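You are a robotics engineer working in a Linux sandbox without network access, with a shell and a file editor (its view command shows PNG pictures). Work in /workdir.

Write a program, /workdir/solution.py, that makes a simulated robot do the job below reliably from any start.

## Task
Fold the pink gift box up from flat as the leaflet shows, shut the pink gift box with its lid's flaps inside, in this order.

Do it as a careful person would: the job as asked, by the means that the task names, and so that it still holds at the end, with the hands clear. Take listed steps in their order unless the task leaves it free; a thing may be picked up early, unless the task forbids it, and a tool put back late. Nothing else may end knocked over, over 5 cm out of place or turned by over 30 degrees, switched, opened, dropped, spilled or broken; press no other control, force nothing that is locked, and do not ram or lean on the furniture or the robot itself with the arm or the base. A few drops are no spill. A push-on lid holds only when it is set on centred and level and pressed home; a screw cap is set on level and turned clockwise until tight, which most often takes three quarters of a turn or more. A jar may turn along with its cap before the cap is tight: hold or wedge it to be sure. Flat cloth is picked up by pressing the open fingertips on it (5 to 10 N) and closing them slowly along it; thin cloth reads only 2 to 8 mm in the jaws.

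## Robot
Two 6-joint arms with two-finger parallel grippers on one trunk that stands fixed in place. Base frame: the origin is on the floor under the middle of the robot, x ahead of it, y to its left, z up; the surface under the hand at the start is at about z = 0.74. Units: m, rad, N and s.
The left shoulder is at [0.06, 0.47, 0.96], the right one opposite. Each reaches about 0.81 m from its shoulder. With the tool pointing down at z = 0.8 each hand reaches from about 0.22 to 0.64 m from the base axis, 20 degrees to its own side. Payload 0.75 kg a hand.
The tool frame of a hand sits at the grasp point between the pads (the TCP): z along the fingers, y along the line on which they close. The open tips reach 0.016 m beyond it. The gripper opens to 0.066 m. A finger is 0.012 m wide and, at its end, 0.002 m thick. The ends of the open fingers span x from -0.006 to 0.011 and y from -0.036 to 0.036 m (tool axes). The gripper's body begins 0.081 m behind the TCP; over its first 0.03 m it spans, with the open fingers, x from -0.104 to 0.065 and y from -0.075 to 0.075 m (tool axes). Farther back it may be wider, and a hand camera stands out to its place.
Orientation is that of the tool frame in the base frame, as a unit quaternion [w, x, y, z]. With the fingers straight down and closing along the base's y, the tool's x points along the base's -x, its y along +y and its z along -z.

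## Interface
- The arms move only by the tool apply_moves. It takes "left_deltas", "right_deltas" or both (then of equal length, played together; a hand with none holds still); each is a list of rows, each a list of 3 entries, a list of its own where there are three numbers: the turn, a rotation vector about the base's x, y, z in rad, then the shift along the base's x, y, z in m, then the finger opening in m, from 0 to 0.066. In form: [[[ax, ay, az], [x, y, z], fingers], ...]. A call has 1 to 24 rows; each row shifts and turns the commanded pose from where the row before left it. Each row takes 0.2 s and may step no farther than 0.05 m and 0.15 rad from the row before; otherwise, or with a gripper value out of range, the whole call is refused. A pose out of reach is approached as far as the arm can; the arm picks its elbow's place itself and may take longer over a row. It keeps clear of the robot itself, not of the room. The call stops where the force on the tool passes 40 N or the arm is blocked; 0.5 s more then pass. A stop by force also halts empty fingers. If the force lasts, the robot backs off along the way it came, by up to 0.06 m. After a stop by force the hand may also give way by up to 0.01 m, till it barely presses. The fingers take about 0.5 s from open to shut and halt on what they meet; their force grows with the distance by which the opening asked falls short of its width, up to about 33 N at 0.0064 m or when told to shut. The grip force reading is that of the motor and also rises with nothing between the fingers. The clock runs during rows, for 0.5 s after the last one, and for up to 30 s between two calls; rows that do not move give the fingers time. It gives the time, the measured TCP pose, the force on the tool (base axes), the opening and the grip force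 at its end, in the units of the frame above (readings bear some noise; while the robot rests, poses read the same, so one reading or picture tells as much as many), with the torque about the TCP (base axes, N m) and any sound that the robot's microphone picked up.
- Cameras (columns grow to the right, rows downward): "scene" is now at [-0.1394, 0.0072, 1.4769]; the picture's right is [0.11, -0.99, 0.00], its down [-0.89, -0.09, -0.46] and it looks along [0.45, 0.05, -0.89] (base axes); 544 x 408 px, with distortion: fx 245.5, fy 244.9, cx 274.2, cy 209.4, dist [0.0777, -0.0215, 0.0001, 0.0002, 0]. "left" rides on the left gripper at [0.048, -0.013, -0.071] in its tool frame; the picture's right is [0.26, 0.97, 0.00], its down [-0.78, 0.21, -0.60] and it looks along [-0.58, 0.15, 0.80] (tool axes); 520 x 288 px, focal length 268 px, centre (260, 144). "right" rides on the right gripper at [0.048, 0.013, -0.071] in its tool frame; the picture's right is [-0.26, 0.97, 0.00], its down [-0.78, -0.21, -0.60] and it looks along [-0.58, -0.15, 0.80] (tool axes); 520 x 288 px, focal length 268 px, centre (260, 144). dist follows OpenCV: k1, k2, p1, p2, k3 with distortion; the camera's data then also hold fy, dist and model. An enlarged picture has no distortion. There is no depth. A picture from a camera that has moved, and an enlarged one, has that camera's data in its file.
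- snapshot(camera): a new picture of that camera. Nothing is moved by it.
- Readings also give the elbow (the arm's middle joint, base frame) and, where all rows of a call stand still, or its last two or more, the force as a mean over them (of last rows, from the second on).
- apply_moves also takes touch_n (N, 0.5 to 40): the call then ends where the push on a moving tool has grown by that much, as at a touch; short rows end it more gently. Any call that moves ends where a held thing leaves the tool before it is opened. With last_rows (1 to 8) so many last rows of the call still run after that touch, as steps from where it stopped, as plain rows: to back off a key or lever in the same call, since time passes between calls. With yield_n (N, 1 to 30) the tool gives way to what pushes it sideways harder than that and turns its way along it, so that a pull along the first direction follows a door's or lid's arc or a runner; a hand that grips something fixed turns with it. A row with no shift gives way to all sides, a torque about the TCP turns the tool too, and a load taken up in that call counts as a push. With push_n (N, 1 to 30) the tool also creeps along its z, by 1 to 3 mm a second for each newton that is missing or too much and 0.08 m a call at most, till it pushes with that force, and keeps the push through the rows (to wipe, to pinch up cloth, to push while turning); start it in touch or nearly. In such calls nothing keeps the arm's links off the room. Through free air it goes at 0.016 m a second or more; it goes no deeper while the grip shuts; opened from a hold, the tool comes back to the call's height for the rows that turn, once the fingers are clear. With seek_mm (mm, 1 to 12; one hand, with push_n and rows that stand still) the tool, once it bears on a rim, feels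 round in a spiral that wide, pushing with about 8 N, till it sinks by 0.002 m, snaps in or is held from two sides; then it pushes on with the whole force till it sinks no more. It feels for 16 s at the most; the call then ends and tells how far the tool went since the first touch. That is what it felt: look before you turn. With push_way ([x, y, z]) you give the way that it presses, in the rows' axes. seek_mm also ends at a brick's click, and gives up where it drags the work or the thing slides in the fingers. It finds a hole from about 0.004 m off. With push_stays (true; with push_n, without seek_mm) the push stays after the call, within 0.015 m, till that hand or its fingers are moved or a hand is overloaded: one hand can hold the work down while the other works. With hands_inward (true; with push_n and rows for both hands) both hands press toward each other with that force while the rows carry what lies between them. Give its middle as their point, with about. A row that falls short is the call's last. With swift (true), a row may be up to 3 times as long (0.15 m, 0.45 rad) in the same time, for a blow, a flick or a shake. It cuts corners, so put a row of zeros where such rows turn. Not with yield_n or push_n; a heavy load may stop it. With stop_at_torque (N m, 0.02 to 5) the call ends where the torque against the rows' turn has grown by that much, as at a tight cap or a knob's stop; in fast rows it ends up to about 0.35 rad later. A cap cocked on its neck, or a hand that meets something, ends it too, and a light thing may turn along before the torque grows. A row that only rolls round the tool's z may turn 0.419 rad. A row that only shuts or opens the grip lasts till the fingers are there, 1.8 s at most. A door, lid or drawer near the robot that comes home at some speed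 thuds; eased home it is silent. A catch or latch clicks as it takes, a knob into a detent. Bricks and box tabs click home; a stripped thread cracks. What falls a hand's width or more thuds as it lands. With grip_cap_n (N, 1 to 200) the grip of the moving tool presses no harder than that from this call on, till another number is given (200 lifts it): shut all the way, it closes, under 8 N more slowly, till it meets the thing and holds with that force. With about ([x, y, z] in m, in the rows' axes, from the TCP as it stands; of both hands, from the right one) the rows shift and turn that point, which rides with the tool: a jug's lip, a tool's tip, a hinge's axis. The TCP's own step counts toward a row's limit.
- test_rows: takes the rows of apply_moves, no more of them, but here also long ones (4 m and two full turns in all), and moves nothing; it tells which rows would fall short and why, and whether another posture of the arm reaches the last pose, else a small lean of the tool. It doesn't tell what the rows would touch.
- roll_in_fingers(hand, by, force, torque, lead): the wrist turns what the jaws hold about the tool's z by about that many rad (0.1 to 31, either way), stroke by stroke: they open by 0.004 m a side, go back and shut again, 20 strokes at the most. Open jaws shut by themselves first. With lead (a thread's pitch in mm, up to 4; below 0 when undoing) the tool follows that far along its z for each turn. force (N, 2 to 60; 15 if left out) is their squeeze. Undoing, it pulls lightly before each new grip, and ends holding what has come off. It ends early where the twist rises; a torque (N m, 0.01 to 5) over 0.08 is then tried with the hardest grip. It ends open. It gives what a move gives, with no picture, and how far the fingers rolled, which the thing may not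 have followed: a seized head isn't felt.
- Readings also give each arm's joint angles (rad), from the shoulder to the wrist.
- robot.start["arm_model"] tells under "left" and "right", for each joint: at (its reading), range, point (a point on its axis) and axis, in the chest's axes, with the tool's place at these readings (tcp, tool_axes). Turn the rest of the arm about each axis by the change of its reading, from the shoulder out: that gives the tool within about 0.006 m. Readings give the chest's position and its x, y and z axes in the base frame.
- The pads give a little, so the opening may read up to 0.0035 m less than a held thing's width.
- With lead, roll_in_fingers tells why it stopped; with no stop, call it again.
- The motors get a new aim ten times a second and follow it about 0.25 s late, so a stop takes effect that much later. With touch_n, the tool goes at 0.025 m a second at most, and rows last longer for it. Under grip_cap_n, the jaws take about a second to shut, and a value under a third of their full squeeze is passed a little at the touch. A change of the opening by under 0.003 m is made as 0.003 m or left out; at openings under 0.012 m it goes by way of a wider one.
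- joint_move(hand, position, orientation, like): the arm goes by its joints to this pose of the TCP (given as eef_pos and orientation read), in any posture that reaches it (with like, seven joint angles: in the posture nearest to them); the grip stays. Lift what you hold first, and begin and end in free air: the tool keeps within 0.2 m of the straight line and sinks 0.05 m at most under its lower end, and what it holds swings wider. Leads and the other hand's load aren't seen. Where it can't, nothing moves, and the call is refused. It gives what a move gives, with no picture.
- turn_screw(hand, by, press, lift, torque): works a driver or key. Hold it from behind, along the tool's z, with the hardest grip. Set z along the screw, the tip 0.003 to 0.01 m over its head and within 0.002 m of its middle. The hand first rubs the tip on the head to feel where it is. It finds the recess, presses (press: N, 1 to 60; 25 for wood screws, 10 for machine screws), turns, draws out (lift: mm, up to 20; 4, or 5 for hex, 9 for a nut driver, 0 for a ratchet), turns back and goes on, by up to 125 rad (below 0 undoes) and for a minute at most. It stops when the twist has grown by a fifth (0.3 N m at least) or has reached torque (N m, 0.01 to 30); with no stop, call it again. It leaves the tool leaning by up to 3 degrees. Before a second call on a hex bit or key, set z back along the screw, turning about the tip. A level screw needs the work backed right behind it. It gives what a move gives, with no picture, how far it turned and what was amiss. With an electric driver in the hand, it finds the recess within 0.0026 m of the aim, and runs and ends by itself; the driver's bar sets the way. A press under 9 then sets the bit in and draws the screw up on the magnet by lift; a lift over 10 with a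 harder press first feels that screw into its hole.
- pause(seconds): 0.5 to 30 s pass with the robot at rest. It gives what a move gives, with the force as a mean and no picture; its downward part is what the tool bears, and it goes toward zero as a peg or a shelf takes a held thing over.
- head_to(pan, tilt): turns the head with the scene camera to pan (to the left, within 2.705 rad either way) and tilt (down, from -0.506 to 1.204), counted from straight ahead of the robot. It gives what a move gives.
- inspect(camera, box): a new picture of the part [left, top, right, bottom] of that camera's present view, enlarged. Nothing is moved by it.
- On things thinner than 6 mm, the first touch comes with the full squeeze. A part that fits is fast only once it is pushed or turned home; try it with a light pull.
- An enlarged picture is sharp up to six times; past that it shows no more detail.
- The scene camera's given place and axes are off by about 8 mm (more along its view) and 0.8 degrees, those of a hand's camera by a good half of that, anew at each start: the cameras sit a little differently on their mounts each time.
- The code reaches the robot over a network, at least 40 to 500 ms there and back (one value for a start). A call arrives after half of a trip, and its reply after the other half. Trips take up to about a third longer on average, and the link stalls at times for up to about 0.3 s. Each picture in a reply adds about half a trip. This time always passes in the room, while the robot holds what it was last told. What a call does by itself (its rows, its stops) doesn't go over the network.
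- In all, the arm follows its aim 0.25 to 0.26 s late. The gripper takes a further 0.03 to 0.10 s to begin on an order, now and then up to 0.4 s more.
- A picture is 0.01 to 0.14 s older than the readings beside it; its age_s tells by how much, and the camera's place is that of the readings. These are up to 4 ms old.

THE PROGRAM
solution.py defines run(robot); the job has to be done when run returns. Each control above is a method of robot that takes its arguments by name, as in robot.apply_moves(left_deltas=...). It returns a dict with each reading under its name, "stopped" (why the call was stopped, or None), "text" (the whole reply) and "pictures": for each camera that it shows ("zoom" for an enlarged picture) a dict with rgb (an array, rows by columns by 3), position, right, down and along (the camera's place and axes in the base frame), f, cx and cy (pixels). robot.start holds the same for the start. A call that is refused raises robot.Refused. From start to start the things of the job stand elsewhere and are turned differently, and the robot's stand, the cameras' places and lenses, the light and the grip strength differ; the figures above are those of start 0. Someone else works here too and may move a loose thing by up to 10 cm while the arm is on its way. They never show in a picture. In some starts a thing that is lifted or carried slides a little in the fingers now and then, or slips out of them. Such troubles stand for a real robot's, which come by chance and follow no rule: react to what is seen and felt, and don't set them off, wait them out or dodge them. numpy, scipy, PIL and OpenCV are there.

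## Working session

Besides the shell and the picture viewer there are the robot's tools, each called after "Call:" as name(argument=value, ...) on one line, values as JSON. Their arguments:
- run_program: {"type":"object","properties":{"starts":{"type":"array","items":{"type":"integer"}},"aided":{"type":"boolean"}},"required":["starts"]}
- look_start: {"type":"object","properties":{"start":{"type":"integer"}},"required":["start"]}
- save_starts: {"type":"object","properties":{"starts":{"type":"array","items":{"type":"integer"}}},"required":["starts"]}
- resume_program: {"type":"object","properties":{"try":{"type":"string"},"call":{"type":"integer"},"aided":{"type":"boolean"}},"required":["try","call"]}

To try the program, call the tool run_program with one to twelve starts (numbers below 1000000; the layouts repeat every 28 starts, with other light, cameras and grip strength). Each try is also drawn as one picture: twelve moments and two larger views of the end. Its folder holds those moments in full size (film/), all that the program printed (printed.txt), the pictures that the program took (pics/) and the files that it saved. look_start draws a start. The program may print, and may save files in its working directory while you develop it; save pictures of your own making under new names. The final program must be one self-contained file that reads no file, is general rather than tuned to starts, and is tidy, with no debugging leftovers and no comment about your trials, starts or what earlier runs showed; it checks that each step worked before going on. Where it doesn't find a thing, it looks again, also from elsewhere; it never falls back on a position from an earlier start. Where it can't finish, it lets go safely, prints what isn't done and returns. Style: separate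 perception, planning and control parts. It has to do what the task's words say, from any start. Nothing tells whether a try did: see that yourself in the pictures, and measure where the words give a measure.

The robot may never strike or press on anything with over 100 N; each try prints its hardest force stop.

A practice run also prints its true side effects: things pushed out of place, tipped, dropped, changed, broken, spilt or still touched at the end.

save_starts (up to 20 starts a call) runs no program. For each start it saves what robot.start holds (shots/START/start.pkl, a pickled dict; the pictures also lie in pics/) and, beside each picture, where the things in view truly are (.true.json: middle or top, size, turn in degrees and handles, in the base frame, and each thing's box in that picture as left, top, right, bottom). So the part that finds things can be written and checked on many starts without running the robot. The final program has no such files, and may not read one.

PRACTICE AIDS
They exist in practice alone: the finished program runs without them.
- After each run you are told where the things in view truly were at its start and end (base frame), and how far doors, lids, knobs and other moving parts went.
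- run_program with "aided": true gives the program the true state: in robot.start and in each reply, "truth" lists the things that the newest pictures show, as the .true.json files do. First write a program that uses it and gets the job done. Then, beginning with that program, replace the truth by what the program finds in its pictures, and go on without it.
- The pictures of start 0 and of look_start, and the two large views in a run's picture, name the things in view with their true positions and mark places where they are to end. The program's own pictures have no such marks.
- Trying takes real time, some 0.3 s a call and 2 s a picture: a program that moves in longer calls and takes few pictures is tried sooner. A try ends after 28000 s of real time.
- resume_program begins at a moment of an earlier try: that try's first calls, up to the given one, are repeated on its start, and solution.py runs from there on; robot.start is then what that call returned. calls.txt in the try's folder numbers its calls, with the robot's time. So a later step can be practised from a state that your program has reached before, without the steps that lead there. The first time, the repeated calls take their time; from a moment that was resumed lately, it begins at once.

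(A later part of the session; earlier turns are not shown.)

```bash
cd /workdir; dev/mk final; diff dev/final_candidate1.py solution.py; python3 -m pyflakes solution.py 2>/dev/null | head; wc -l solution.py
```

```text
627a628,632
>     def lowest(self):
>         """The height of the lower fingertip."""
>         return self.tip[2] - abs(self.axes[2, 1]) * self.opening / 2
> 
>     @property
930c935
<         gap = wanted - self.command + PLAY * self.way
---
>         gap = wanted - self.command + (self.sag if self.pushing is None else PLAY * self.way)
1263a1269,1280
>     def dip_beside(self, hand, pose):
>         """Lower a finger past a panel's edge. If the table is in its way, that begins nearer than it seemed to."""
>         self.come(hand, pose.raised(24), above=0)
>         try:
>             self.go(hand, pose, step=4)
>             if self.pose(hand).lowest > pose.lowest + 12:
>                 raise Mishap('the finger did not get past the edge of the card')
>         except Mishap:
>             if pose.lowest < 0:
>                 self.edge -= 8
>             raise
> 
1300,1307c1317,1324
<     def station(self, inward, y, leeway=45):
<         """The box square to the table, its middle so far in from the edge; by leeway farther, if that is close."""
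<         side, x = self.place.handedness, self.edge + inward + np.clip(310 - self.edge, 0, leeway)
<         return Frame((x, side * y, self.place.origin[2]), np.diag([1, side, 1]))
< 
<     def is_at(self, goal, slack=1.0):
<         off = goal.inverse() @ self.place
<         return max(abs(off.origin[0]) / 4, abs(off.origin[1]) / 12, abs(off.yaw) / 2.5) < slack
---
>     def place_at(self, station):
>         side, x = self.place.handedness, self.edge + station.inward + np.clip(310 - self.edge, 0, station.leeway)
>         return Frame((x, side * station.y, self.place.origin[2]), np.diag([1, side, 1]))
> 
>     def is_at(self, station, slack=1.0):
>         off = self.place_at(station).inverse() @ self.place
>         inward = max(abs(off(EY * y)[0]) for y in (0, station.spot))
>         return max(inward / 4, abs(off.origin[1]) / 12, abs(off.yaw) / 2.5) < slack
1309,1310c1326
<     def bring(self, *station, slack=1.5):
<         goal = self.station(*station)
---
>     def bring(self, station, slack=1.5):
1312c1328
<             if self.is_at(goal, slack):
---
>             if self.is_at(station, slack):
1315c1331
<                 self.carry(goal)
---
>                 self.carry(station)
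1317c1333
<                 self.drag(goal)
---
>                 self.drag(station)
1319c1335
<         if not self.is_at(goal, 2 * slack):
---
>         if not self.is_at(station, 2 * slack):
1322,1323c1338,1340
<     def steer(self, hands, goal, lift, **options):
<         """Move the hands, and the box with them, until the camera sees it at the goal."""
---
>     def steer(self, hands, station, lift, **options):
>         """Move the hands, and the box with them, until the camera sees it at the station."""
>         goal = self.place_at(station)
1330c1347
<             if self.is_at(goal):
---
>             if self.is_at(station):
1333c1350
<     def drag(self, goal):
---
>     def drag(self, station):
1335c1352
<         poses = {}
---
>         poses, motion = {}, self.place.inverse() @ self.place_at(station)
1338c1355
<             poses[hand] = self.pressing_pose(hand, x, y, motions=[self.place.inverse() @ goal])
---
>             poses[hand] = self.pressing_pose(hand, x, y, motions=[motion])
1345c1362
<         self.steer(poses, goal, 0, step=12)
---
>         self.steer(poses, station, 0, step=12)
1349,1350c1366,1368
<     def carry(self, goal):
<         """Take the box by a side wall, clear of a raised lid, and set it down at the goal."""
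---
>     def carry(self, station):
>         """Take the box by a side wall, clear of a raised lid, and set it down at the station."""
>         goal = self.place_at(station)
1360c1378
<         self.steer([hand], goal, 3, step=20, free=True)
---
>         self.steer([hand], station, 3, step=20, free=True)
1366a1385,1392
> class Station(namedtuple('Station', 'inward y leeway spot', defaults=(45, 0))):
>     """A place for the box, square to the table, with its middle so far in from the edge and at this y.
> 
>     leeway: by how much it may stand farther in, where the edge is close to the robot.
>     spot: the Y on the box at which a panel has to jut out over the edge.
>     """
> 
> 
1375,1377c1401,1404
< SIDES = Pair(side_crease, 0, 50, (100, 5, 17), (70, 55))
< WINGS = Pair(wing_crease, 203, 27, (88, -195, 17), (66, -160))
< FRONT_STATION, FLAP_STATION, BACK_STATION, LID_STATION = (98, -42), (36, -90, 0), (62, 78), (98, 20)
---
> SIDES = Pair(side_crease, 0, 50, Station(100, 5, leeway=17), Station(70, 55))
> WINGS = Pair(wing_crease, 203, 27, Station(88, -195, leeway=17, spot=176), Station(66, -160))
> FLAP_STATION = Station(36, -90, leeway=0, spot=LID_END + FLAP)
> FRONT_STATION, BACK_STATION, LID_STATION = Station(98, -42), Station(62, 78), Station(98, 20)
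1396c1423
<             self.come(hand, beside, above=24)
---
>             self.dip_beside(hand, beside)
1431c1458
<         self.bring(*pair.at_edge)
---
>         self.bring(pair.at_edge)
1451c1478
<         self.bring(*(pair.at_edge if flank == NEAR else pair.inside), slack=1.5 if flat else 3)
---
>         self.bring(pair.at_edge if flank == NEAR else pair.inside, slack=1.5 if flat else 3)
1458c1485
<         self.bring(70, 48 * end, slack=3)
---
>         self.bring(Station(70, 48 * end), slack=3)
1487c1514
<         self.bring(*FRONT_STATION, slack=3)
---
>         self.bring(FRONT_STATION, slack=3)
1546c1573
<         self.bring(*FRONT_STATION, slack=3)
---
>         self.bring(FRONT_STATION, slack=3)
1596c1623
<         self.bring(*WINGS.inside, slack=3)
---
>         self.bring(WINGS.inside, slack=3)
1617c1644
<         self.bring(*FLAP_STATION)
---
>         self.bring(FLAP_STATION)
1625c1652
<         self.bring(*BACK_STATION, slack=3)
---
>         self.bring(BACK_STATION, slack=3)
1708c1735
<         self.bring(*LID_STATION, slack=3)
---
>         self.bring(LID_STATION, slack=3)
1815 solution.py
```

```bash
cd /workdir; cp solution.py dev/final_candidate2.py; grep -n "truth\|open(\|pickle" solution.py | head; tail -8 solution.py
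```

```text
def run(robot):
    undone = Job(robot).work()
    if undone:
        print(f'Not done: {undone}, and all that comes after it.')
    else:
        print('Done: the box is folded up and its lid is shut.')
```

Call:
run_program(starts=[112,113,114,115,116,117,118,119,120,121,122,123])

```text
start 112: the program ran to its end; ended at 1107 s after 557 calls; force stops 0; side effects: none; picture: runs/098_start112/film.png
truly, at the start (base frame, m): pink gift box middle [0.471, 0.002, 0.741], turned -1.0 degrees; pink gift box left lid wing middle [0.372, 0.198, 0.741], turned to 0.0 degrees (shut 90.0, open 0.0); pink gift box left back ear middle [0.36, 0.102, 0.741], turned to 0.0 degrees (shut 90.0, open 0.0); pink gift box lid middle [0.475, 0.193, 0.741], turned to 0.0 degrees (shut 90.0, open 0.0); pink gift box back wall middle [0.473, 0.1, 0.741], turned to -0.0 degrees (shut 90.0, open 0.0); pink gift box lid flap middle [0.477, 0.281, 0.741], turned to 0.0 degrees (shut 90.0, open 0.0); pink gift box left front ear middle [0.356, -0.096, 0.741], turned to -0.0 degrees (shut 90.0, open 0.0); pink gift box left side middle [0.358, 0.004, 0.741], turned to 0.0 degrees (shut 90.0, open 0.0); pink gift box right lid wing middle [0.579, 0.193, 0.741], turned to 0.0 degrees (shut 90.0, open 0.0); pink gift box wall top middle [0.468, -0.122, 0.741], turned to -0.0 degrees (shut 90.0, open 0.0); pink gift box inner wall middle [0.468, -0.146, 0.741], turned to 0.0 degrees (shut 90.0, open 0.0); pink gift box front wall middle [0.469, -0.097, 0.741], turned to -0.0 degrees (shut 90.0, open 0.0); pink gift box right back ear middle [0.586, 0.097, 0.741], turned to 0.0 degrees (shut 90.0, open 0.0); pink gift box right side middle [0.584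, -0.001, 0.741], turned to 0.0 degrees (shut 90.0, open 0.0); pink gift box right front ear middle [0.582, -0.101, 0.741], turned to -0.0 degrees (shut 90.0, open 0.0)
truly, at the end (base frame, m): pink gift box middle [0.422, 0.001, 0.741], turned -4.0 degrees; pink gift box wall top middle [0.417, -0.073, 0.785], turned to 80.0 degrees (shut 90.0, open 0.0); pink gift box front wall middle [0.417, -0.076, 0.763], turned to 89.4 degrees (shut 90.0, open 0.0); pink gift box inner wall middle [0.418, -0.069, 0.765], turned to 98.9 degrees (shut 90.0, open 0.0); pink gift box left front ear middle [0.353, -0.068, 0.763], turned to 89.5 degrees (shut 90.0, open 0.0); pink gift box lid flap middle [0.418, -0.064, 0.765], turned to 85.7 degrees (shut 90.0, open 0.0); pink gift box left back ear middle [0.359, 0.078, 0.763], turned to 89.5 degrees (shut 90.0, open 0.0); pink gift box back wall middle [0.427, 0.078, 0.763], turned to 87.2 degrees (shut 90.0, open 0.0); pink gift box lid middle [0.422, 0.008, 0.783], turned to 93.8 degrees (shut 90.0, open 0.0); pink gift box left lid wing middle [0.338, 0.011, 0.767], turned to 98.8 degrees (shut 90.0, open 0.0); pink gift box left side middle [0.33, 0.006, 0.763], turned to 89.3 degrees (shut 90.0, open 0.0); pink gift box right lid wing middle [0.506, 0.0, 0.767], turned to 99.1 degrees (shut 90.0, open 0.0); pink gift box right side middle [0.514, -0.005, 0.763], turned to 89.3 degrees (shut 90.0, open 0.0); blue vent cap middle [0.495, 0.56, 0.748], turned -90.0 degrees; leaflet middle [0.743, -0.09, 0.873], turned -89.0 degrees; refill bottle middle [0.585, 0.56, 0.767], turned -90.0 degrees
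truly, parts that move: pink gift box left lid wing turns from 90 (shut) to 0 (open) degrees: 0 at the start, -1.4 to 172 on the way, 98.8 at the end; pink gift box left back ear turns from 90 (shut) to 0 (open) degrees: 0 at the start, 0 to 149.7 on the way, 89.5 at the end; pink gift box lid turns from 90 (shut) to 0 (open) degrees: 0 at the start, -1.6 to 93.8 on the way, 93.8 at the end; pink gift box back wall turns from 90 (shut) to 0 (open) degrees: -0 at the start, -2.3 to 90.6 on the way, 87.2 at the end; pink gift box lid flap turns from 90 (shut) to 0 (open) degrees: 0 at the start, 0 to 118.4 on the way, 85.7 at the end; pink gift box left front ear turns from 90 (shut) to 0 (open) degrees: -0 at the start, -0.3 to 153.6 on the way, 89.5 at the end; pink gift box left side turns from 90 (shut) to 0 (open) degrees: 0 at the start, 0 to 134.1 on the way, 89.3 at the end; pink gift box right lid wing turns from 90 (shut) to 0 (open) degrees: 0 at the start, -0.1 to 172 on the way, 99.1 at the end
Done: the box is folded up and its lid is shut.

start 113: the program ran to its end; ended at 1249 s after 614 calls; force stops 1, the hardest at 50 N; side effects: none; picture: runs/098_start113/film.png
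truly, at the start (base frame, m): pink gift box middle [0.488, -0.023, 0.741], turned 11.0 degrees; pink gift box left front ear middle [0.396, -0.143, 0.741], turned to -0.0 degrees (shut 90.0, open 0.0); pink gift box left side middle [0.377, -0.044, 0.741], turned to 0.0 degrees (shut 90.0, open 0.0); pink gift box left back ear middle [0.359, 0.052, 0.741], turned to 0.0 degrees (shut 90.0, open 0.0); pink gift box left lid wing middle [0.35, 0.148, 0.741], turned to 0.0 degrees (shut 90.0, open 0.0); pink gift box front wall middle [0.507, -0.119, 0.741], turned to -0.0 degrees (shut 90.0, open 0.0); pink gift box wall top middle [0.512, -0.143, 0.741], turned to -0.0 degrees (shut 90.0, open 0.0); pink gift box inner wall middle [0.516, -0.167, 0.741], turned to 0.0 degrees (shut 90.0, open 0.0); pink gift box lid middle [0.452, 0.165, 0.741], turned to 0.0 degrees (shut 90.0, open 0.0); pink gift box back wall middle [0.47, 0.074, 0.741], turned to -0.0 degrees (shut 90.0, open 0.0); pink gift box lid flap middle [0.435, 0.252, 0.741], turned to 0.0 degrees (shut 90.0, open 0.0); pink gift box right front ear middle [0.618, -0.099, 0.741], turned to -0.0 degrees (shut 90.0, open 0.0); pink gift box right side middle [0.599, -0.001, 0.741], turned to 0.0 degrees (shut 90.0, open 0.0); pink gift box right lid wing middle [0.553, 0.188, 0.741], turned to 0.0 degrees (shut 90.0, open 0.0); pink gift box right back ear middle [0.58, 0.095, 0.741], turned to 0.0 degrees (shut 90.0, open 0.0)
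truly, at the end (base frame, m): pink gift box middle [0.412, 0.008, 0.741], turned 0.0 degrees; pink gift box wall top middle [0.412, -0.066, 0.784], turned to 91.9 degrees (shut 90.0, open 0.0); pink gift box front wall middle [0.412, -0.069, 0.763], turned to 89.3 degrees (shut 90.0, open 0.0); pink gift box inner wall middle [0.412, -0.062, 0.763], turned to 87.1 degrees (shut 90.0, open 0.0); pink gift box lid flap middle [0.412, -0.057, 0.764], turned to 85.3 degrees (shut 90.0, open 0.0); pink gift box back wall middle [0.412, 0.085, 0.763], turned to 87.2 degrees (shut 90.0, open 0.0); pink gift box left back ear middle [0.345, 0.081, 0.763], turned to 89.3 degrees (shut 90.0, open 0.0); pink gift box lid middle [0.412, 0.015, 0.783], turned to 94.3 degrees (shut 90.0, open 0.0); pink gift box left side middle [0.321, 0.008, 0.763], turned to 89.4 degrees (shut 90.0, open 0.0); pink gift box left lid wing middle [0.328, 0.012, 0.766], turned to 98.8 degrees (shut 90.0, open 0.0); pink gift box right lid wing middle [0.497, 0.012, 0.766], turned to 99.1 degrees (shut 90.0, open 0.0); pink gift box right side middle [0.504, 0.008, 0.763], turned to 89.4 degrees (shut 90.0, open 0.0); blue vent cap middle [0.495, 0.56, 0.748], turned -90.0 degrees; refill bottle middle [0.585, 0.56, 0.767], turned -90.0 degrees; leaflet middle [0.741, 0.013, 0.873], turned -90.0 degrees
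truly, parts that move: pink gift box left front ear turns from 90 (shut) to 0 (open) degrees: -0 at the start, -0.2 to 150.5 on the way, 89.5 at the end; pink gift box left side turns from 90 (shut) to 0 (open) degrees: 0 at the start, 0 to 134.1 on the way, 89.4 at the end; pink gift box left back ear turns from 90 (shut) to 0 (open) degrees: 0 at the start, 0 to 151.9 on the way, 89.3 at the end; pink gift box left lid wing turns from 90 (shut) to 0 (open) degrees: 0 at the start, -1.5 to 172 on the way, 98.8 at the end; pink gift box front wall turns from 90 (shut) to 0 (open) degrees: -0 at the start, -1.8 to 91.3 on the way, 89.3 at the end; pink gift box wall top turns from 90 (shut) to 0 (open) degrees: -0 at the start, -0.2 to 98.2 on the way, 91.9 at the end; pink gift box inner wall turns from 90 (shut) to 0 (open) degrees: 0 at the start, 0 to 111.5 on the way, 87.1 at the end; pink gift box lid turns from 90 (shut) to 0 (open) degrees: 0 at the start, -1.7 to 94.3 on the way, 94.3 at the end
While raising the lid's flap: a move was stopped in row 6 (left hand): the force on the tool passed its limit at 50 N.
Done: the box is folded up and its lid is shut.

start 114: the program ran to its end; ended at 1059 s after 577 calls; force stops 1, the hardest at 40 N; side effects: none; picture: runs/098_start114/film.png
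truly, at the start (base frame, m): pink gift box middle [0.483, -0.078, 0.741], turned -177.0 degrees; pink gift box right lid wing middle [0.39, -0.278, 0.741], turned to 0.0 degrees (shut 90.0, open 0.0); pink gift box right back ear middle [0.375, -0.182, 0.741], turned to 0.0 degrees (shut 90.0, open 0.0); pink gift box lid middle [0.493, -0.269, 0.741], turned to 0.0 degrees (shut 90.0, open 0.0); pink gift box back wall middle [0.488, -0.176, 0.741], turned to -0.0 degrees (shut 90.0, open 0.0); pink gift box lid flap middle [0.498, -0.358, 0.741], turned to 0.0 degrees (shut 90.0, open 0.0); pink gift box right front ear middle [0.364, 0.016, 0.741], turned to -0.0 degrees (shut 90.0, open 0.0); pink gift box right side middle [0.37, -0.084, 0.741], turned to 0.0 degrees (shut 90.0, open 0.0); pink gift box left lid wing middle [0.596, -0.267, 0.741], turned to 0.0 degrees (shut 90.0, open 0.0); pink gift box left back ear middle [0.601, -0.17, 0.741], turned to 0.0 degrees (shut 90.0, open 0.0); pink gift box inner wall middle [0.475, 0.069, 0.741], turned to 0.0 degrees (shut 90.0, open 0.0); pink gift box wall top middle [0.476, 0.045, 0.741], turned to -0.0 degrees (shut 90.0, open 0.0); pink gift box front wall middle [0.477, 0.02, 0.741], turned to -0.0 degrees (shut 90.0, open 0.0); pink gift box left side middle [0.596, -0.072, 0.741], turned to 0.0 degrees (shut 90.0, open 0.0); leaflet middle [0.725, -0.051, 0.873], turned -85.0 degrees; pink gift box left front ear middle [0.59, 0.028, 0.741], turned to -0.0 degrees (shut 90.0, open 0.0)
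truly, at the end (base frame, m): pink gift box middle [0.413, -0.007, 0.741], turned -180.0 degrees; pink gift box wall top middle [0.412, 0.066, 0.784], turned to 91.9 degrees (shut 90.0, open 0.0); pink gift box front wall middle [0.412, 0.07, 0.763], turned to 89.3 degrees (shut 90.0, open 0.0); pink gift box right front ear middle [0.348, 0.066, 0.763], turned to 89.5 degrees (shut 90.0, open 0.0); pink gift box inner wall middle [0.412, 0.063, 0.763], turned to 87.1 degrees (shut 90.0, open 0.0); pink gift box lid flap middle [0.412, 0.058, 0.764], turned to 85.5 degrees (shut 90.0, open 0.0); pink gift box back wall middle [0.413, -0.085, 0.763], turned to 87.2 degrees (shut 90.0, open 0.0); pink gift box right back ear middle [0.345, -0.081, 0.763], turned to 89.3 degrees (shut 90.0, open 0.0); pink gift box lid middle [0.413, -0.014, 0.783], turned to 94.0 degrees (shut 90.0, open 0.0); pink gift box right side middle [0.321, -0.007, 0.763], turned to 89.3 degrees (shut 90.0, open 0.0); pink gift box right lid wing middle [0.328, -0.012, 0.767], turned to 98.0 degrees (shut 90.0, open 0.0); pink gift box left lid wing middle [0.497, -0.012, 0.767], turned to 98.7 degrees (shut 90.0, open 0.0); pink gift box left side middle [0.504, -0.007, 0.763], turned to 89.3 degrees (shut 90.0, open 0.0); blue vent cap middle [0.495, 0.51, 0.748], turned -90.0 degrees; leaflet middle [0.725, -0.051, 0.873], turned -85.0 degrees; refill bottle middle [0.585, 0.51, 0.767], turned -90.0 degrees
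truly, parts that move: pink gift box right lid wing turns from 90 (shut) to 0 (open) degrees: 0 at the start, -1.5 to 172 on the way, 98 at the end; pink gift box right back ear turns from 90 (shut) to 0 (open) degrees: 0 at the start, 0 to 152.6 on the way, 89.3 at the end; pink gift box lid turns from 90 (shut) to 0 (open) degrees: 0 at the start, -1.7 to 94 on the way, 94 at the end; pink gift box back wall turns from 90 (shut) to 0 (open) degrees: -0 at the start, -4.8 to 90.6 on the way, 87.2 at the end; pink gift box lid flap turns from 90 (shut) to 0 (open) degrees: 0 at the start, 0 to 118.4 on the way, 85.5 at the end; pink gift box right front ear turns from 90 (shut) to 0 (open) degrees: -0 at the start, -0.2 to 154 on the way, 89.5 at the end; pink gift box right side turns from 90 (shut) to 0 (open) degrees: 0 at the start, 0 to 134 on the way, 89.3 at the end; pink gift box left lid wing turns from 90 (shut) to 0 (open) degrees: 0 at the start, -0.1 to 172 on the way, 98.7 at the end
While rolling the front wall in: a move was stopped in row 4 (right hand): the force on the tool passed its limit at 40 N.
Done: the box is folded up and its lid is shut.

start 115: the program ran to its end; ended at 1210 s after 624 calls; force stops 0; side effects: none; picture: runs/098_start115/film.png
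truly, at the start (base frame, m): pink gift box middle [0.467, -0.048, 0.741], turned 0.0 degrees; pink gift box left front ear middle [0.355, -0.149, 0.741], turned to -0.0 degrees (shut 90.0, open 0.0); pink gift box wall top middle [0.468, -0.171, 0.741], turned to -0.0 degrees (shut 90.0, open 0.0); pink gift box front wall middle [0.468, -0.146, 0.741], turned to -0.0 degrees (shut 90.0, open 0.0); pink gift box inner wall middle [0.468, -0.196, 0.741], turned to 0.0 degrees (shut 90.0, open 0.0); pink gift box left lid wing middle [0.363, 0.145, 0.741], turned to 0.0 degrees (shut 90.0, open 0.0); pink gift box left side middle [0.354, -0.049, 0.741], turned to 0.0 degrees (shut 90.0, open 0.0); pink gift box left back ear middle [0.354, 0.049, 0.741], turned to 0.0 degrees (shut 90.0, open 0.0); pink gift box lid middle [0.466, 0.143, 0.741], turned to 0.0 degrees (shut 90.0, open 0.0); pink gift box back wall middle [0.467, 0.05, 0.741], turned to -0.0 degrees (shut 90.0, open 0.0); pink gift box lid flap middle [0.466, 0.232, 0.741], turned to 0.0 degrees (shut 90.0, open 0.0); pink gift box right front ear middle [0.581, -0.148, 0.741], turned to -0.0 degrees (shut 90.0, open 0.0); pink gift box right side middle [0.581, -0.047, 0.741], turned to 0.0 degrees (shut 90.0, open 0.0); pink gift box right lid wing middle [0.57, 0.147, 0.741], turned to 0.0 degrees (shut 90.0, open 0.0); pink gift box right back ear middle [0.58, 0.05, 0.741], turned to 0.0 degrees (shut 90.0, open 0.0); leaflet middle [0.737, 0.015, 0.873], turned -88.0 degrees
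truly, at the end (base frame, m): pink gift box middle [0.418, 0.005, 0.741], turned -2.0 degrees; pink gift box wall top middle [0.415, -0.068, 0.784], turned to 92.5 degrees (shut 90.0, open 0.0); pink gift box front wall middle [0.415, -0.071, 0.763], turned to 89.3 degrees (shut 90.0, open 0.0); pink gift box inner wall middle [0.415, -0.064, 0.763], turned to 86.5 degrees (shut 90.0, open 0.0); pink gift box lid flap middle [0.416, -0.06, 0.764], turned to 85.3 degrees (shut 90.0, open 0.0); pink gift box left back ear middle [0.353, 0.081, 0.763], turned to 89.3 degrees (shut 90.0, open 0.0); pink gift box back wall middle [0.421, 0.083, 0.763], turned to 87.2 degrees (shut 90.0, open 0.0); pink gift box lid middle [0.418, 0.012, 0.783], turned to 94.3 degrees (shut 90.0, open 0.0); pink gift box left side middle [0.326, 0.009, 0.763], turned to 89.4 degrees (shut 90.0, open 0.0); pink gift box left lid wing middle [0.334, 0.013, 0.766], turned to 98.5 degrees (shut 90.0, open 0.0); pink gift box right lid wing middle [0.503, 0.007, 0.766], turned to 98.7 degrees (shut 90.0, open 0.0); pink gift box right side middle [0.51, 0.002, 0.763], turned to 89.4 degrees (shut 90.0, open 0.0); blue vent cap middle [0.495, 0.51, 0.748], turned -90.0 degrees; refill bottle middle [0.585, 0.51, 0.767], turned -90.0 degrees; leaflet middle [0.737, 0.015, 0.873], turned -88.0 degrees; parts block middle [0.53, 0.61, 0.763], turned -90.0 degrees
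truly, parts that move: pink gift box left front ear turns from 90 (shut) to 0 (open) degrees: -0 at the start, -0.2 to 152.3 on the way, 89.5 at the end; pink gift box wall top turns from 90 (shut) to 0 (open) degrees: -0 at the start, -0.2 to 98.7 on the way, 92.5 at the end; pink gift box front wall turns from 90 (shut) to 0 (open) degrees: -0 at the start, -1.9 to 91.3 on the way, 89.3 at the end; pink gift box inner wall turns from 90 (shut) to 0 (open) degrees: 0 at the start, 0 to 111.2 on the way, 86.5 at the end; pink gift box left lid wing turns from 90 (shut) to 0 (open) degrees: 0 at the start, -1.5 to 172 on the way, 98.5 at the end; pink gift box left side turns from 90 (shut) to 0 (open) degrees: 0 at the start, 0 to 134 on the way, 89.4 at the end; pink gift box left back ear turns from 90 (shut) to 0 (open) degrees: 0 at the start, 0 to 153.6 on the way, 89.3 at the end; pink gift box lid turns from 90 (shut) to 0 (open) degrees: 0 at the start, -1.6 to 94.3 on the way, 94.3 at the end
While rolling the front wall in: the front wall does not close.
Done: the box is folded up and its lid is shut.

start 116: the program ran to its end; ended at 1086 s after 562 calls; force stops 1, the hardest at 40 N; side effects: none; picture: runs/098_start116/film.png
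truly, at the start (base frame, m): pink gift box middle [0.491, -0.042, 0.741], turned 4.0 degrees; pink gift box left front ear middle [0.385, -0.15, 0.741], turned to -0.0 degrees (shut 90.0, open 0.0); pink gift box inner wall middle [0.501, -0.189, 0.741], turned to 0.0 degrees (shut 90.0, open 0.0); pink gift box wall top middle [0.5, -0.165, 0.741], turned to -0.0 degrees (shut 90.0, open 0.0); pink gift box front wall middle [0.498, -0.14, 0.741], turned to -0.0 degrees (shut 90.0, open 0.0); pink gift box left side middle [0.378, -0.05, 0.741], turned to 0.0 degrees (shut 90.0, open 0.0); pink gift box left lid wing middle [0.374, 0.145, 0.741], turned to 0.0 degrees (shut 90.0, open 0.0); pink gift box left back ear middle [0.371, 0.048, 0.741], turned to 0.0 degrees (shut 90.0, open 0.0); pink gift box right front ear middle [0.611, -0.134, 0.741], turned to -0.0 degrees (shut 90.0, open 0.0); pink gift box lid middle [0.477, 0.149, 0.741], turned to 0.0 degrees (shut 90.0, open 0.0); pink gift box right side middle [0.604, -0.034, 0.741], turned to 0.0 degrees (shut 90.0, open 0.0); pink gift box back wall middle [0.484, 0.056, 0.741], turned to -0.0 degrees (shut 90.0, open 0.0); pink gift box lid flap middle [0.471, 0.237, 0.741], turned to 0.0 degrees (shut 90.0, open 0.0); pink gift box right back ear middle [0.597, 0.064, 0.741], turned to 0.0 degrees (shut 90.0, open 0.0)
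truly, at the end (base frame, m): pink gift box middle [0.419, 0.013, 0.741], turned 0.0 degrees; pink gift box wall top middle [0.418, -0.061, 0.784], turned to 93.1 degrees (shut 90.0, open 0.0); pink gift box front wall middle [0.418, -0.064, 0.763], turned to 89.3 degrees (shut 90.0, open 0.0); pink gift box inner wall middle [0.418, -0.057, 0.763], turned to 85.9 degrees (shut 90.0, open 0.0); pink gift box lid flap middle [0.418, -0.052, 0.764], turned to 85.5 degrees (shut 90.0, open 0.0); pink gift box left back ear middle [0.352, 0.087, 0.763], turned to 89.3 degrees (shut 90.0, open 0.0); pink gift box back wall middle [0.419, 0.091, 0.763], turned to 87.2 degrees (shut 90.0, open 0.0); pink gift box lid middle [0.419, 0.02, 0.783], turned to 94.0 degrees (shut 90.0, open 0.0); pink gift box left side middle [0.327, 0.014, 0.763], turned to 89.5 degrees (shut 90.0, open 0.0); pink gift box left lid wing middle [0.334, 0.018, 0.767], turned to 98.5 degrees (shut 90.0, open 0.0); pink gift box right lid wing middle [0.503, 0.017, 0.767], turned to 99.0 degrees (shut 90.0, open 0.0); pink gift box right side middle [0.511, 0.012, 0.763], turned to 89.5 degrees (shut 90.0, open 0.0); blue vent cap middle [0.495, 0.56, 0.748], turned -90.0 degrees; refill bottle middle [0.585, 0.56, 0.767], turned -90.0 degrees; leaflet middle [0.747, 0.009, 0.873], turned -90.0 degrees
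truly, parts that move: pink gift box left front ear turns from 90 (shut) to 0 (open) degrees: -0 at the start, -0.2 to 152.3 on the way, 89.5 at the end; pink gift box inner wall turns from 90 (shut) to 0 (open) degrees: 0 at the start, 0 to 111.6 on the way, 85.9 at the end; pink gift box wall top turns from 90 (shut) to 0 (open) degrees: -0 at the start, -0.3 to 98.1 on the way, 93.1 at the end; pink gift box front wall turns from 90 (shut) to 0 (open) degrees: -0 at the start, -2.1 to 91.5 on the way, 89.3 at the end; pink gift box left side turns from 90 (shut) to 0 (open) degrees: 0 at the start, 0 to 134 on the way, 89.5 at the end; pink gift box left lid wing turns from 90 (shut) to 0 (open) degrees: 0 at the start, -1.5 to 172 on the way, 98.5 at the end; pink gift box left back ear turns from 90 (shut) to 0 (open) degrees: 0 at the start, 0 to 150 on the way, 89.3 at the end; pink gift box right front ear turns from 90 (shut) to 0 (open) degrees: -0 at the start, -1.2 to 149.2 on the way, 89.5 at the end
While rolling the front wall in: a move was stopped in row 4 (left hand): the force on the tool passed its limit at 40 N.
Done: the box is folded up and its lid is shut.

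start 117: the program ran to its end; ended at 1168 s after 608 calls; force stops 0; side effects: none; picture: runs/098_start117/film.png
truly, at the start (base frame, m): pink gift box middle [0.48, -0.045, 0.741], turned -2.0 degrees; pink gift box left front ear middle [0.363, -0.141, 0.741], turned to -0.0 degrees (shut 90.0, open 0.0); pink gift box left side middle [0.367, -0.041, 0.741], turned to 0.0 degrees (shut 90.0, open 0.0); pink gift box left lid wing middle [0.384, 0.153, 0.741], turned to 0.0 degrees (shut 90.0, open 0.0); pink gift box left back ear middle [0.371, 0.057, 0.741], turned to 0.0 degrees (shut 90.0, open 0.0); pink gift box front wall middle [0.476, -0.143, 0.741], turned to -0.0 degrees (shut 90.0, open 0.0); pink gift box wall top middle [0.475, -0.168, 0.741], turned to -0.0 degrees (shut 90.0, open 0.0); pink gift box inner wall middle [0.474, -0.193, 0.741], turned to 0.0 degrees (shut 90.0, open 0.0); pink gift box lid middle [0.488, 0.146, 0.741], turned to 0.0 degrees (shut 90.0, open 0.0); pink gift box back wall middle [0.484, 0.053, 0.741], turned to -0.0 degrees (shut 90.0, open 0.0); pink gift box lid flap middle [0.491, 0.235, 0.741], turned to 0.0 degrees (shut 90.0, open 0.0); pink gift box right front ear middle [0.589, -0.15, 0.741], turned to -0.0 degrees (shut 90.0, open 0.0); pink gift box right side middle [0.593, -0.05, 0.741], turned to 0.0 degrees (shut 90.0, open 0.0); pink gift box right lid wing middle [0.591, 0.145, 0.741], turned to 0.0 degrees (shut 90.0, open 0.0); pink gift box right back ear middle [0.597, 0.048, 0.741], turned to 0.0 degrees (shut 90.0, open 0.0)
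truly, at the end (base frame, m): pink gift box middle [0.417, 0.012, 0.741], turned -1.0 degrees; pink gift box wall top middle [0.415, -0.061, 0.784], turned to 92.6 degrees (shut 90.0, open 0.0); pink gift box front wall middle [0.415, -0.065, 0.763], turned to 89.3 degrees (shut 90.0, open 0.0); pink gift box inner wall middle [0.415, -0.057, 0.763], turned to 86.5 degrees (shut 90.0, open 0.0); pink gift box lid flap middle [0.416, -0.053, 0.762], turned to 84.9 degrees (shut 90.0, open 0.0); pink gift box left back ear middle [0.352, 0.087, 0.763], turned to 89.3 degrees (shut 90.0, open 0.0); pink gift box back wall middle [0.419, 0.09, 0.763], turned to 87.3 degrees (shut 90.0, open 0.0); pink gift box lid middle [0.417, 0.019, 0.782], turned to 94.7 degrees (shut 90.0, open 0.0); pink gift box left side middle [0.326, 0.015, 0.763], turned to 89.5 degrees (shut 90.0, open 0.0); pink gift box left lid wing middle [0.333, 0.019, 0.766], turned to 98.5 degrees (shut 90.0, open 0.0); pink gift box right lid wing middle [0.502, 0.015, 0.766], turned to 98.8 degrees (shut 90.0, open 0.0); pink gift box right side middle [0.509, 0.01, 0.763], turned to 89.5 degrees (shut 90.0, open 0.0); blue vent cap middle [0.495, 0.56, 0.748], turned -90.0 degrees; refill bottle middle [0.585, 0.56, 0.767], turned -90.0 degrees; leaflet middle [0.74, -0.005, 0.873], turned -90.0 degrees
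truly, parts that move: pink gift box left front ear turns from 90 (shut) to 0 (open) degrees: -0 at the start, -0.4 to 152.5 on the way, 89.5 at the end; pink gift box left side turns from 90 (shut) to 0 (open) degrees: 0 at the start, 0 to 133.7 on the way, 89.5 at the end; pink gift box left lid wing turns from 90 (shut) to 0 (open) degrees: 0 at the start, -1.5 to 172 on the way, 98.5 at the end; pink gift box left back ear turns from 90 (shut) to 0 (open) degrees: 0 at the start, 0 to 152.3 on the way, 89.3 at the end; pink gift box front wall turns from 90 (shut) to 0 (open) degrees: -0 at the start, -2 to 91.4 on the way, 89.3 at the end; pink gift box wall top turns from 90 (shut) to 0 (open) degrees: -0 at the start, -0.2 to 98.2 on the way, 92.6 at the end; pink gift box inner wall turns from 90 (shut) to 0 (open) degrees: 0 at the start, 0 to 112.1 on the way, 86.5 at the end; pink gift box lid turns from 90 (shut) to 0 (open) degrees: 0 at the start, -1.6 to 94.7 on the way, 94.7 at the end
Done: the box is folded up and its lid is shut.

start 118: the program ran to its end; ended at 1040 s after 564 calls; force stops 0; side effects: none; picture: runs/098_start118/film.png
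truly, at the start (base frame, m): pink gift box middle [0.472, -0.111, 0.741], turned -1.0 degrees; pink gift box inner wall middle [0.469, -0.258, 0.741], turned to 0.0 degrees (shut 90.0, open 0.0); pink gift box wall top middle [0.469, -0.234, 0.741], turned to -0.0 degrees (shut 90.0, open 0.0); pink gift box left front ear middle [0.357, -0.209, 0.741], turned to -0.0 degrees (shut 90.0, open 0.0); pink gift box front wall middle [0.47, -0.209, 0.741], turned to -0.0 degrees (shut 90.0, open 0.0); pink gift box left back ear middle [0.36, -0.011, 0.741], turned to 0.0 degrees (shut 90.0, open 0.0); pink gift box left lid wing middle [0.372, 0.085, 0.741], turned to 0.0 degrees (shut 90.0, open 0.0); pink gift box right front ear middle [0.583, -0.213, 0.741], turned to -0.0 degrees (shut 90.0, open 0.0); pink gift box left side middle [0.358, -0.109, 0.741], turned to 0.0 degrees (shut 90.0, open 0.0); pink gift box back wall middle [0.473, -0.013, 0.741], turned to -0.0 degrees (shut 90.0, open 0.0); pink gift box lid middle [0.475, 0.08, 0.741], turned to 0.0 degrees (shut 90.0, open 0.0); pink gift box right side middle [0.585, -0.113, 0.741], turned to 0.0 degrees (shut 90.0, open 0.0); pink gift box lid flap middle [0.477, 0.169, 0.741], turned to 0.0 degrees (shut 90.0, open 0.0); pink gift box right lid wing middle [0.578, 0.081, 0.741], turned to 0.0 degrees (shut 90.0, open 0.0); pink gift box right back ear middle [0.586, -0.015, 0.741], turned to 0.0 degrees (shut 90.0, open 0.0)
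truly, at the end (base frame, m): pink gift box middle [0.418, 0.009, 0.741], turned 2.0 degrees; pink gift box wall top middle [0.421, -0.064, 0.785], turned to 90.5 degrees (shut 90.0, open 0.0); pink gift box front wall middle [0.421, -0.068, 0.763], turned to 89.3 degrees (shut 90.0, open 0.0); pink gift box inner wall middle [0.421, -0.061, 0.763], turned to 88.5 degrees (shut 90.0, open 0.0); pink gift box lid flap middle [0.421, -0.056, 0.765], turned to 85.9 degrees (shut 90.0, open 0.0); pink gift box back wall middle [0.415, 0.087, 0.763], turned to 87.1 degrees (shut 90.0, open 0.0); pink gift box left back ear middle [0.348, 0.08, 0.763], turned to 89.3 degrees (shut 90.0, open 0.0); pink gift box lid middle [0.418, 0.016, 0.783], turned to 93.6 degrees (shut 90.0, open 0.0); pink gift box left lid wing middle [0.333, 0.01, 0.767], turned to 98.3 degrees (shut 90.0, open 0.0); pink gift box left side middle [0.326, 0.006, 0.763], turned to 89.4 degrees (shut 90.0, open 0.0); pink gift box right lid wing middle [0.502, 0.017, 0.767], turned to 99.4 degrees (shut 90.0, open 0.0); pink gift box right side middle [0.51, 0.012, 0.763], turned to 89.4 degrees (shut 90.0, open 0.0); blue vent cap middle [0.495, 0.56, 0.748], turned -90.0 degrees; leaflet middle [0.727, 0.0, 0.873], turned -90.0 degrees; refill bottle middle [0.585, 0.56, 0.767], turned -90.0 degrees
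truly, parts that move: pink gift box inner wall turns from 90 (shut) to 0 (open) degrees: 0 at the start, 0 to 110.8 on the way, 88.5 at the end; pink gift box wall top turns from 90 (shut) to 0 (open) degrees: -0 at the start, -0.3 to 98.7 on the way, 90.5 at the end; pink gift box left front ear turns from 90 (shut) to 0 (open) degrees: -0 at the start, -0.1 to 150.8 on the way, 89.5 at the end; pink gift box front wall turns from 90 (shut) to 0 (open) degrees: -0 at the start, -2.2 to 91.5 on the way, 89.3 at the end; pink gift box left back ear turns from 90 (shut) to 0 (open) degrees: 0 at the start, 0 to 150 on the way, 89.3 at the end; pink gift box left lid wing turns from 90 (shut) to 0 (open) degrees: 0 at the start, -1.4 to 172 on the way, 98.3 at the end; pink gift box right front ear turns from 90 (shut) to 0 (open) degrees: -0 at the start, -1.2 to 149 on the way, 89.5 at the end; pink gift box left side turns from 90 (shut) to 0 (open) degrees: 0 at the start, 0 to 133.2 on the way, 89.4 at the end
Done: the box is folded up and its lid is shut.

start 119: the program ran to its end; ended at 1094 s after 554 calls; force stops 0; side effects: none; picture: runs/098_start119/film.png
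truly, at the start (base frame, m): pink gift box middle [0.457, -0.088, 0.741], turned 1.0 degrees; pink gift box left lid wing middle [0.349, 0.104, 0.741], turned to 0.0 degrees (shut 90.0, open 0.0); pink gift box left back ear middle [0.342, 0.007, 0.741], turned to 0.0 degrees (shut 90.0, open 0.0); pink gift box left front ear middle [0.346, -0.191, 0.741], turned to -0.0 degrees (shut 90.0, open 0.0); pink gift box left side middle [0.344, -0.09, 0.741], turned to 0.0 degrees (shut 90.0, open 0.0); pink gift box front wall middle [0.459, -0.186, 0.741], turned to -0.0 degrees (shut 90.0, open 0.0); pink gift box lid middle [0.452, 0.104, 0.741], turned to -0.0 degrees (shut 90.0, open 0.0); pink gift box wall top middle [0.46, -0.211, 0.741], turned to -0.0 degrees (shut 90.0, open 0.0); pink gift box back wall middle [0.454, 0.011, 0.741], turned to -0.0 degrees (shut 90.0, open 0.0); pink gift box inner wall middle [0.461, -0.235, 0.741], turned to 0.0 degrees (shut 90.0, open 0.0); pink gift box lid flap middle [0.45, 0.192, 0.741], turned to 0.0 degrees (shut 90.0, open 0.0); pink gift box right lid wing middle [0.555, 0.109, 0.741], turned to 0.0 degrees (shut 90.0, open 0.0); pink gift box right front ear middle [0.572, -0.185, 0.741], turned to -0.0 degrees (shut 90.0, open 0.0); pink gift box right back ear middle [0.567, 0.013, 0.741], turned to 0.0 degrees (shut 90.0, open 0.0); pink gift box right side middle [0.57, -0.085, 0.741], turned to 0.0 degrees (shut 90.0, open 0.0)
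truly, at the end (base frame, m): pink gift box middle [0.422, 0.007, 0.741], turned -2.0 degrees; pink gift box wall top middle [0.42, -0.067, 0.785], turned to 90.6 degrees (shut 90.0, open 0.0); pink gift box front wall middle [0.42, -0.07, 0.763], turned to 89.3 degrees (shut 90.0, open 0.0); pink gift box inner wall middle [0.42, -0.063, 0.763], turned to 88.5 degrees (shut 90.0, open 0.0); pink gift box lid flap middle [0.42, -0.059, 0.764], turned to 85.5 degrees (shut 90.0, open 0.0); pink gift box left back ear middle [0.357, 0.082, 0.763], turned to 89.3 degrees (shut 90.0, open 0.0); pink gift box back wall middle [0.425, 0.084, 0.763], turned to 87.2 degrees (shut 90.0, open 0.0); pink gift box lid middle [0.422, 0.014, 0.783], turned to 94.0 degrees (shut 90.0, open 0.0); pink gift box left side middle [0.33, 0.01, 0.763], turned to 89.3 degrees (shut 90.0, open 0.0); pink gift box left lid wing middle [0.338, 0.014, 0.767], turned to 98.5 degrees (shut 90.0, open 0.0); pink gift box right lid wing middle [0.507, 0.008, 0.767], turned to 98.7 degrees (shut 90.0, open 0.0); pink gift box right side middle [0.514, 0.003, 0.763], turned to 89.3 degrees (shut 90.0, open 0.0); blue vent cap middle [0.495, 0.51, 0.748], turned -90.0 degrees; refill bottle middle [0.585, 0.51, 0.767], turned -90.0 degrees; leaflet middle [0.738, -0.05, 0.873], turned -88.0 degrees; parts block middle [0.53, 0.61, 0.763], turned -90.0 degrees
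truly, parts that move: pink gift box left lid wing turns from 90 (shut) to 0 (open) degrees: 0 at the start, -1.5 to 172 on the way, 98.5 at the end; pink gift box left back ear turns from 90 (shut) to 0 (open) degrees: 0 at the start, 0 to 152.7 on the way, 89.3 at the end; pink gift box left front ear turns from 90 (shut) to 0 (open) degrees: -0 at the start, -0.2 to 152.2 on the way, 89.5 at the end; pink gift box left side turns from 90 (shut) to 0 (open) degrees: 0 at the start, 0 to 133.9 on the way, 89.3 at the end; pink gift box front wall turns from 90 (shut) to 0 (open) degrees: -0 at the start, -1.7 to 91.4 on the way, 89.3 at the end; pink gift box lid turns from 90 (shut) to 0 (open) degrees: -0 at the start, -1.7 to 94 on the way, 94 at the end; pink gift box wall top turns from 90 (shut) to 0 (open) degrees: -0 at the start, -0.2 to 96.3 on the way, 90.6 at the end; pink gift box back wall turns from 90 (shut) to 0 (open) degrees: -0 at the start, -1.5 to 90.6 on the way, 87.2 at the end
Done: the box is folded up and its lid is shut.

start 120: the program ran to its end; ended at 1143 s after 575 calls; force stops 0; side effects: none; picture: runs/098_start120/film.png
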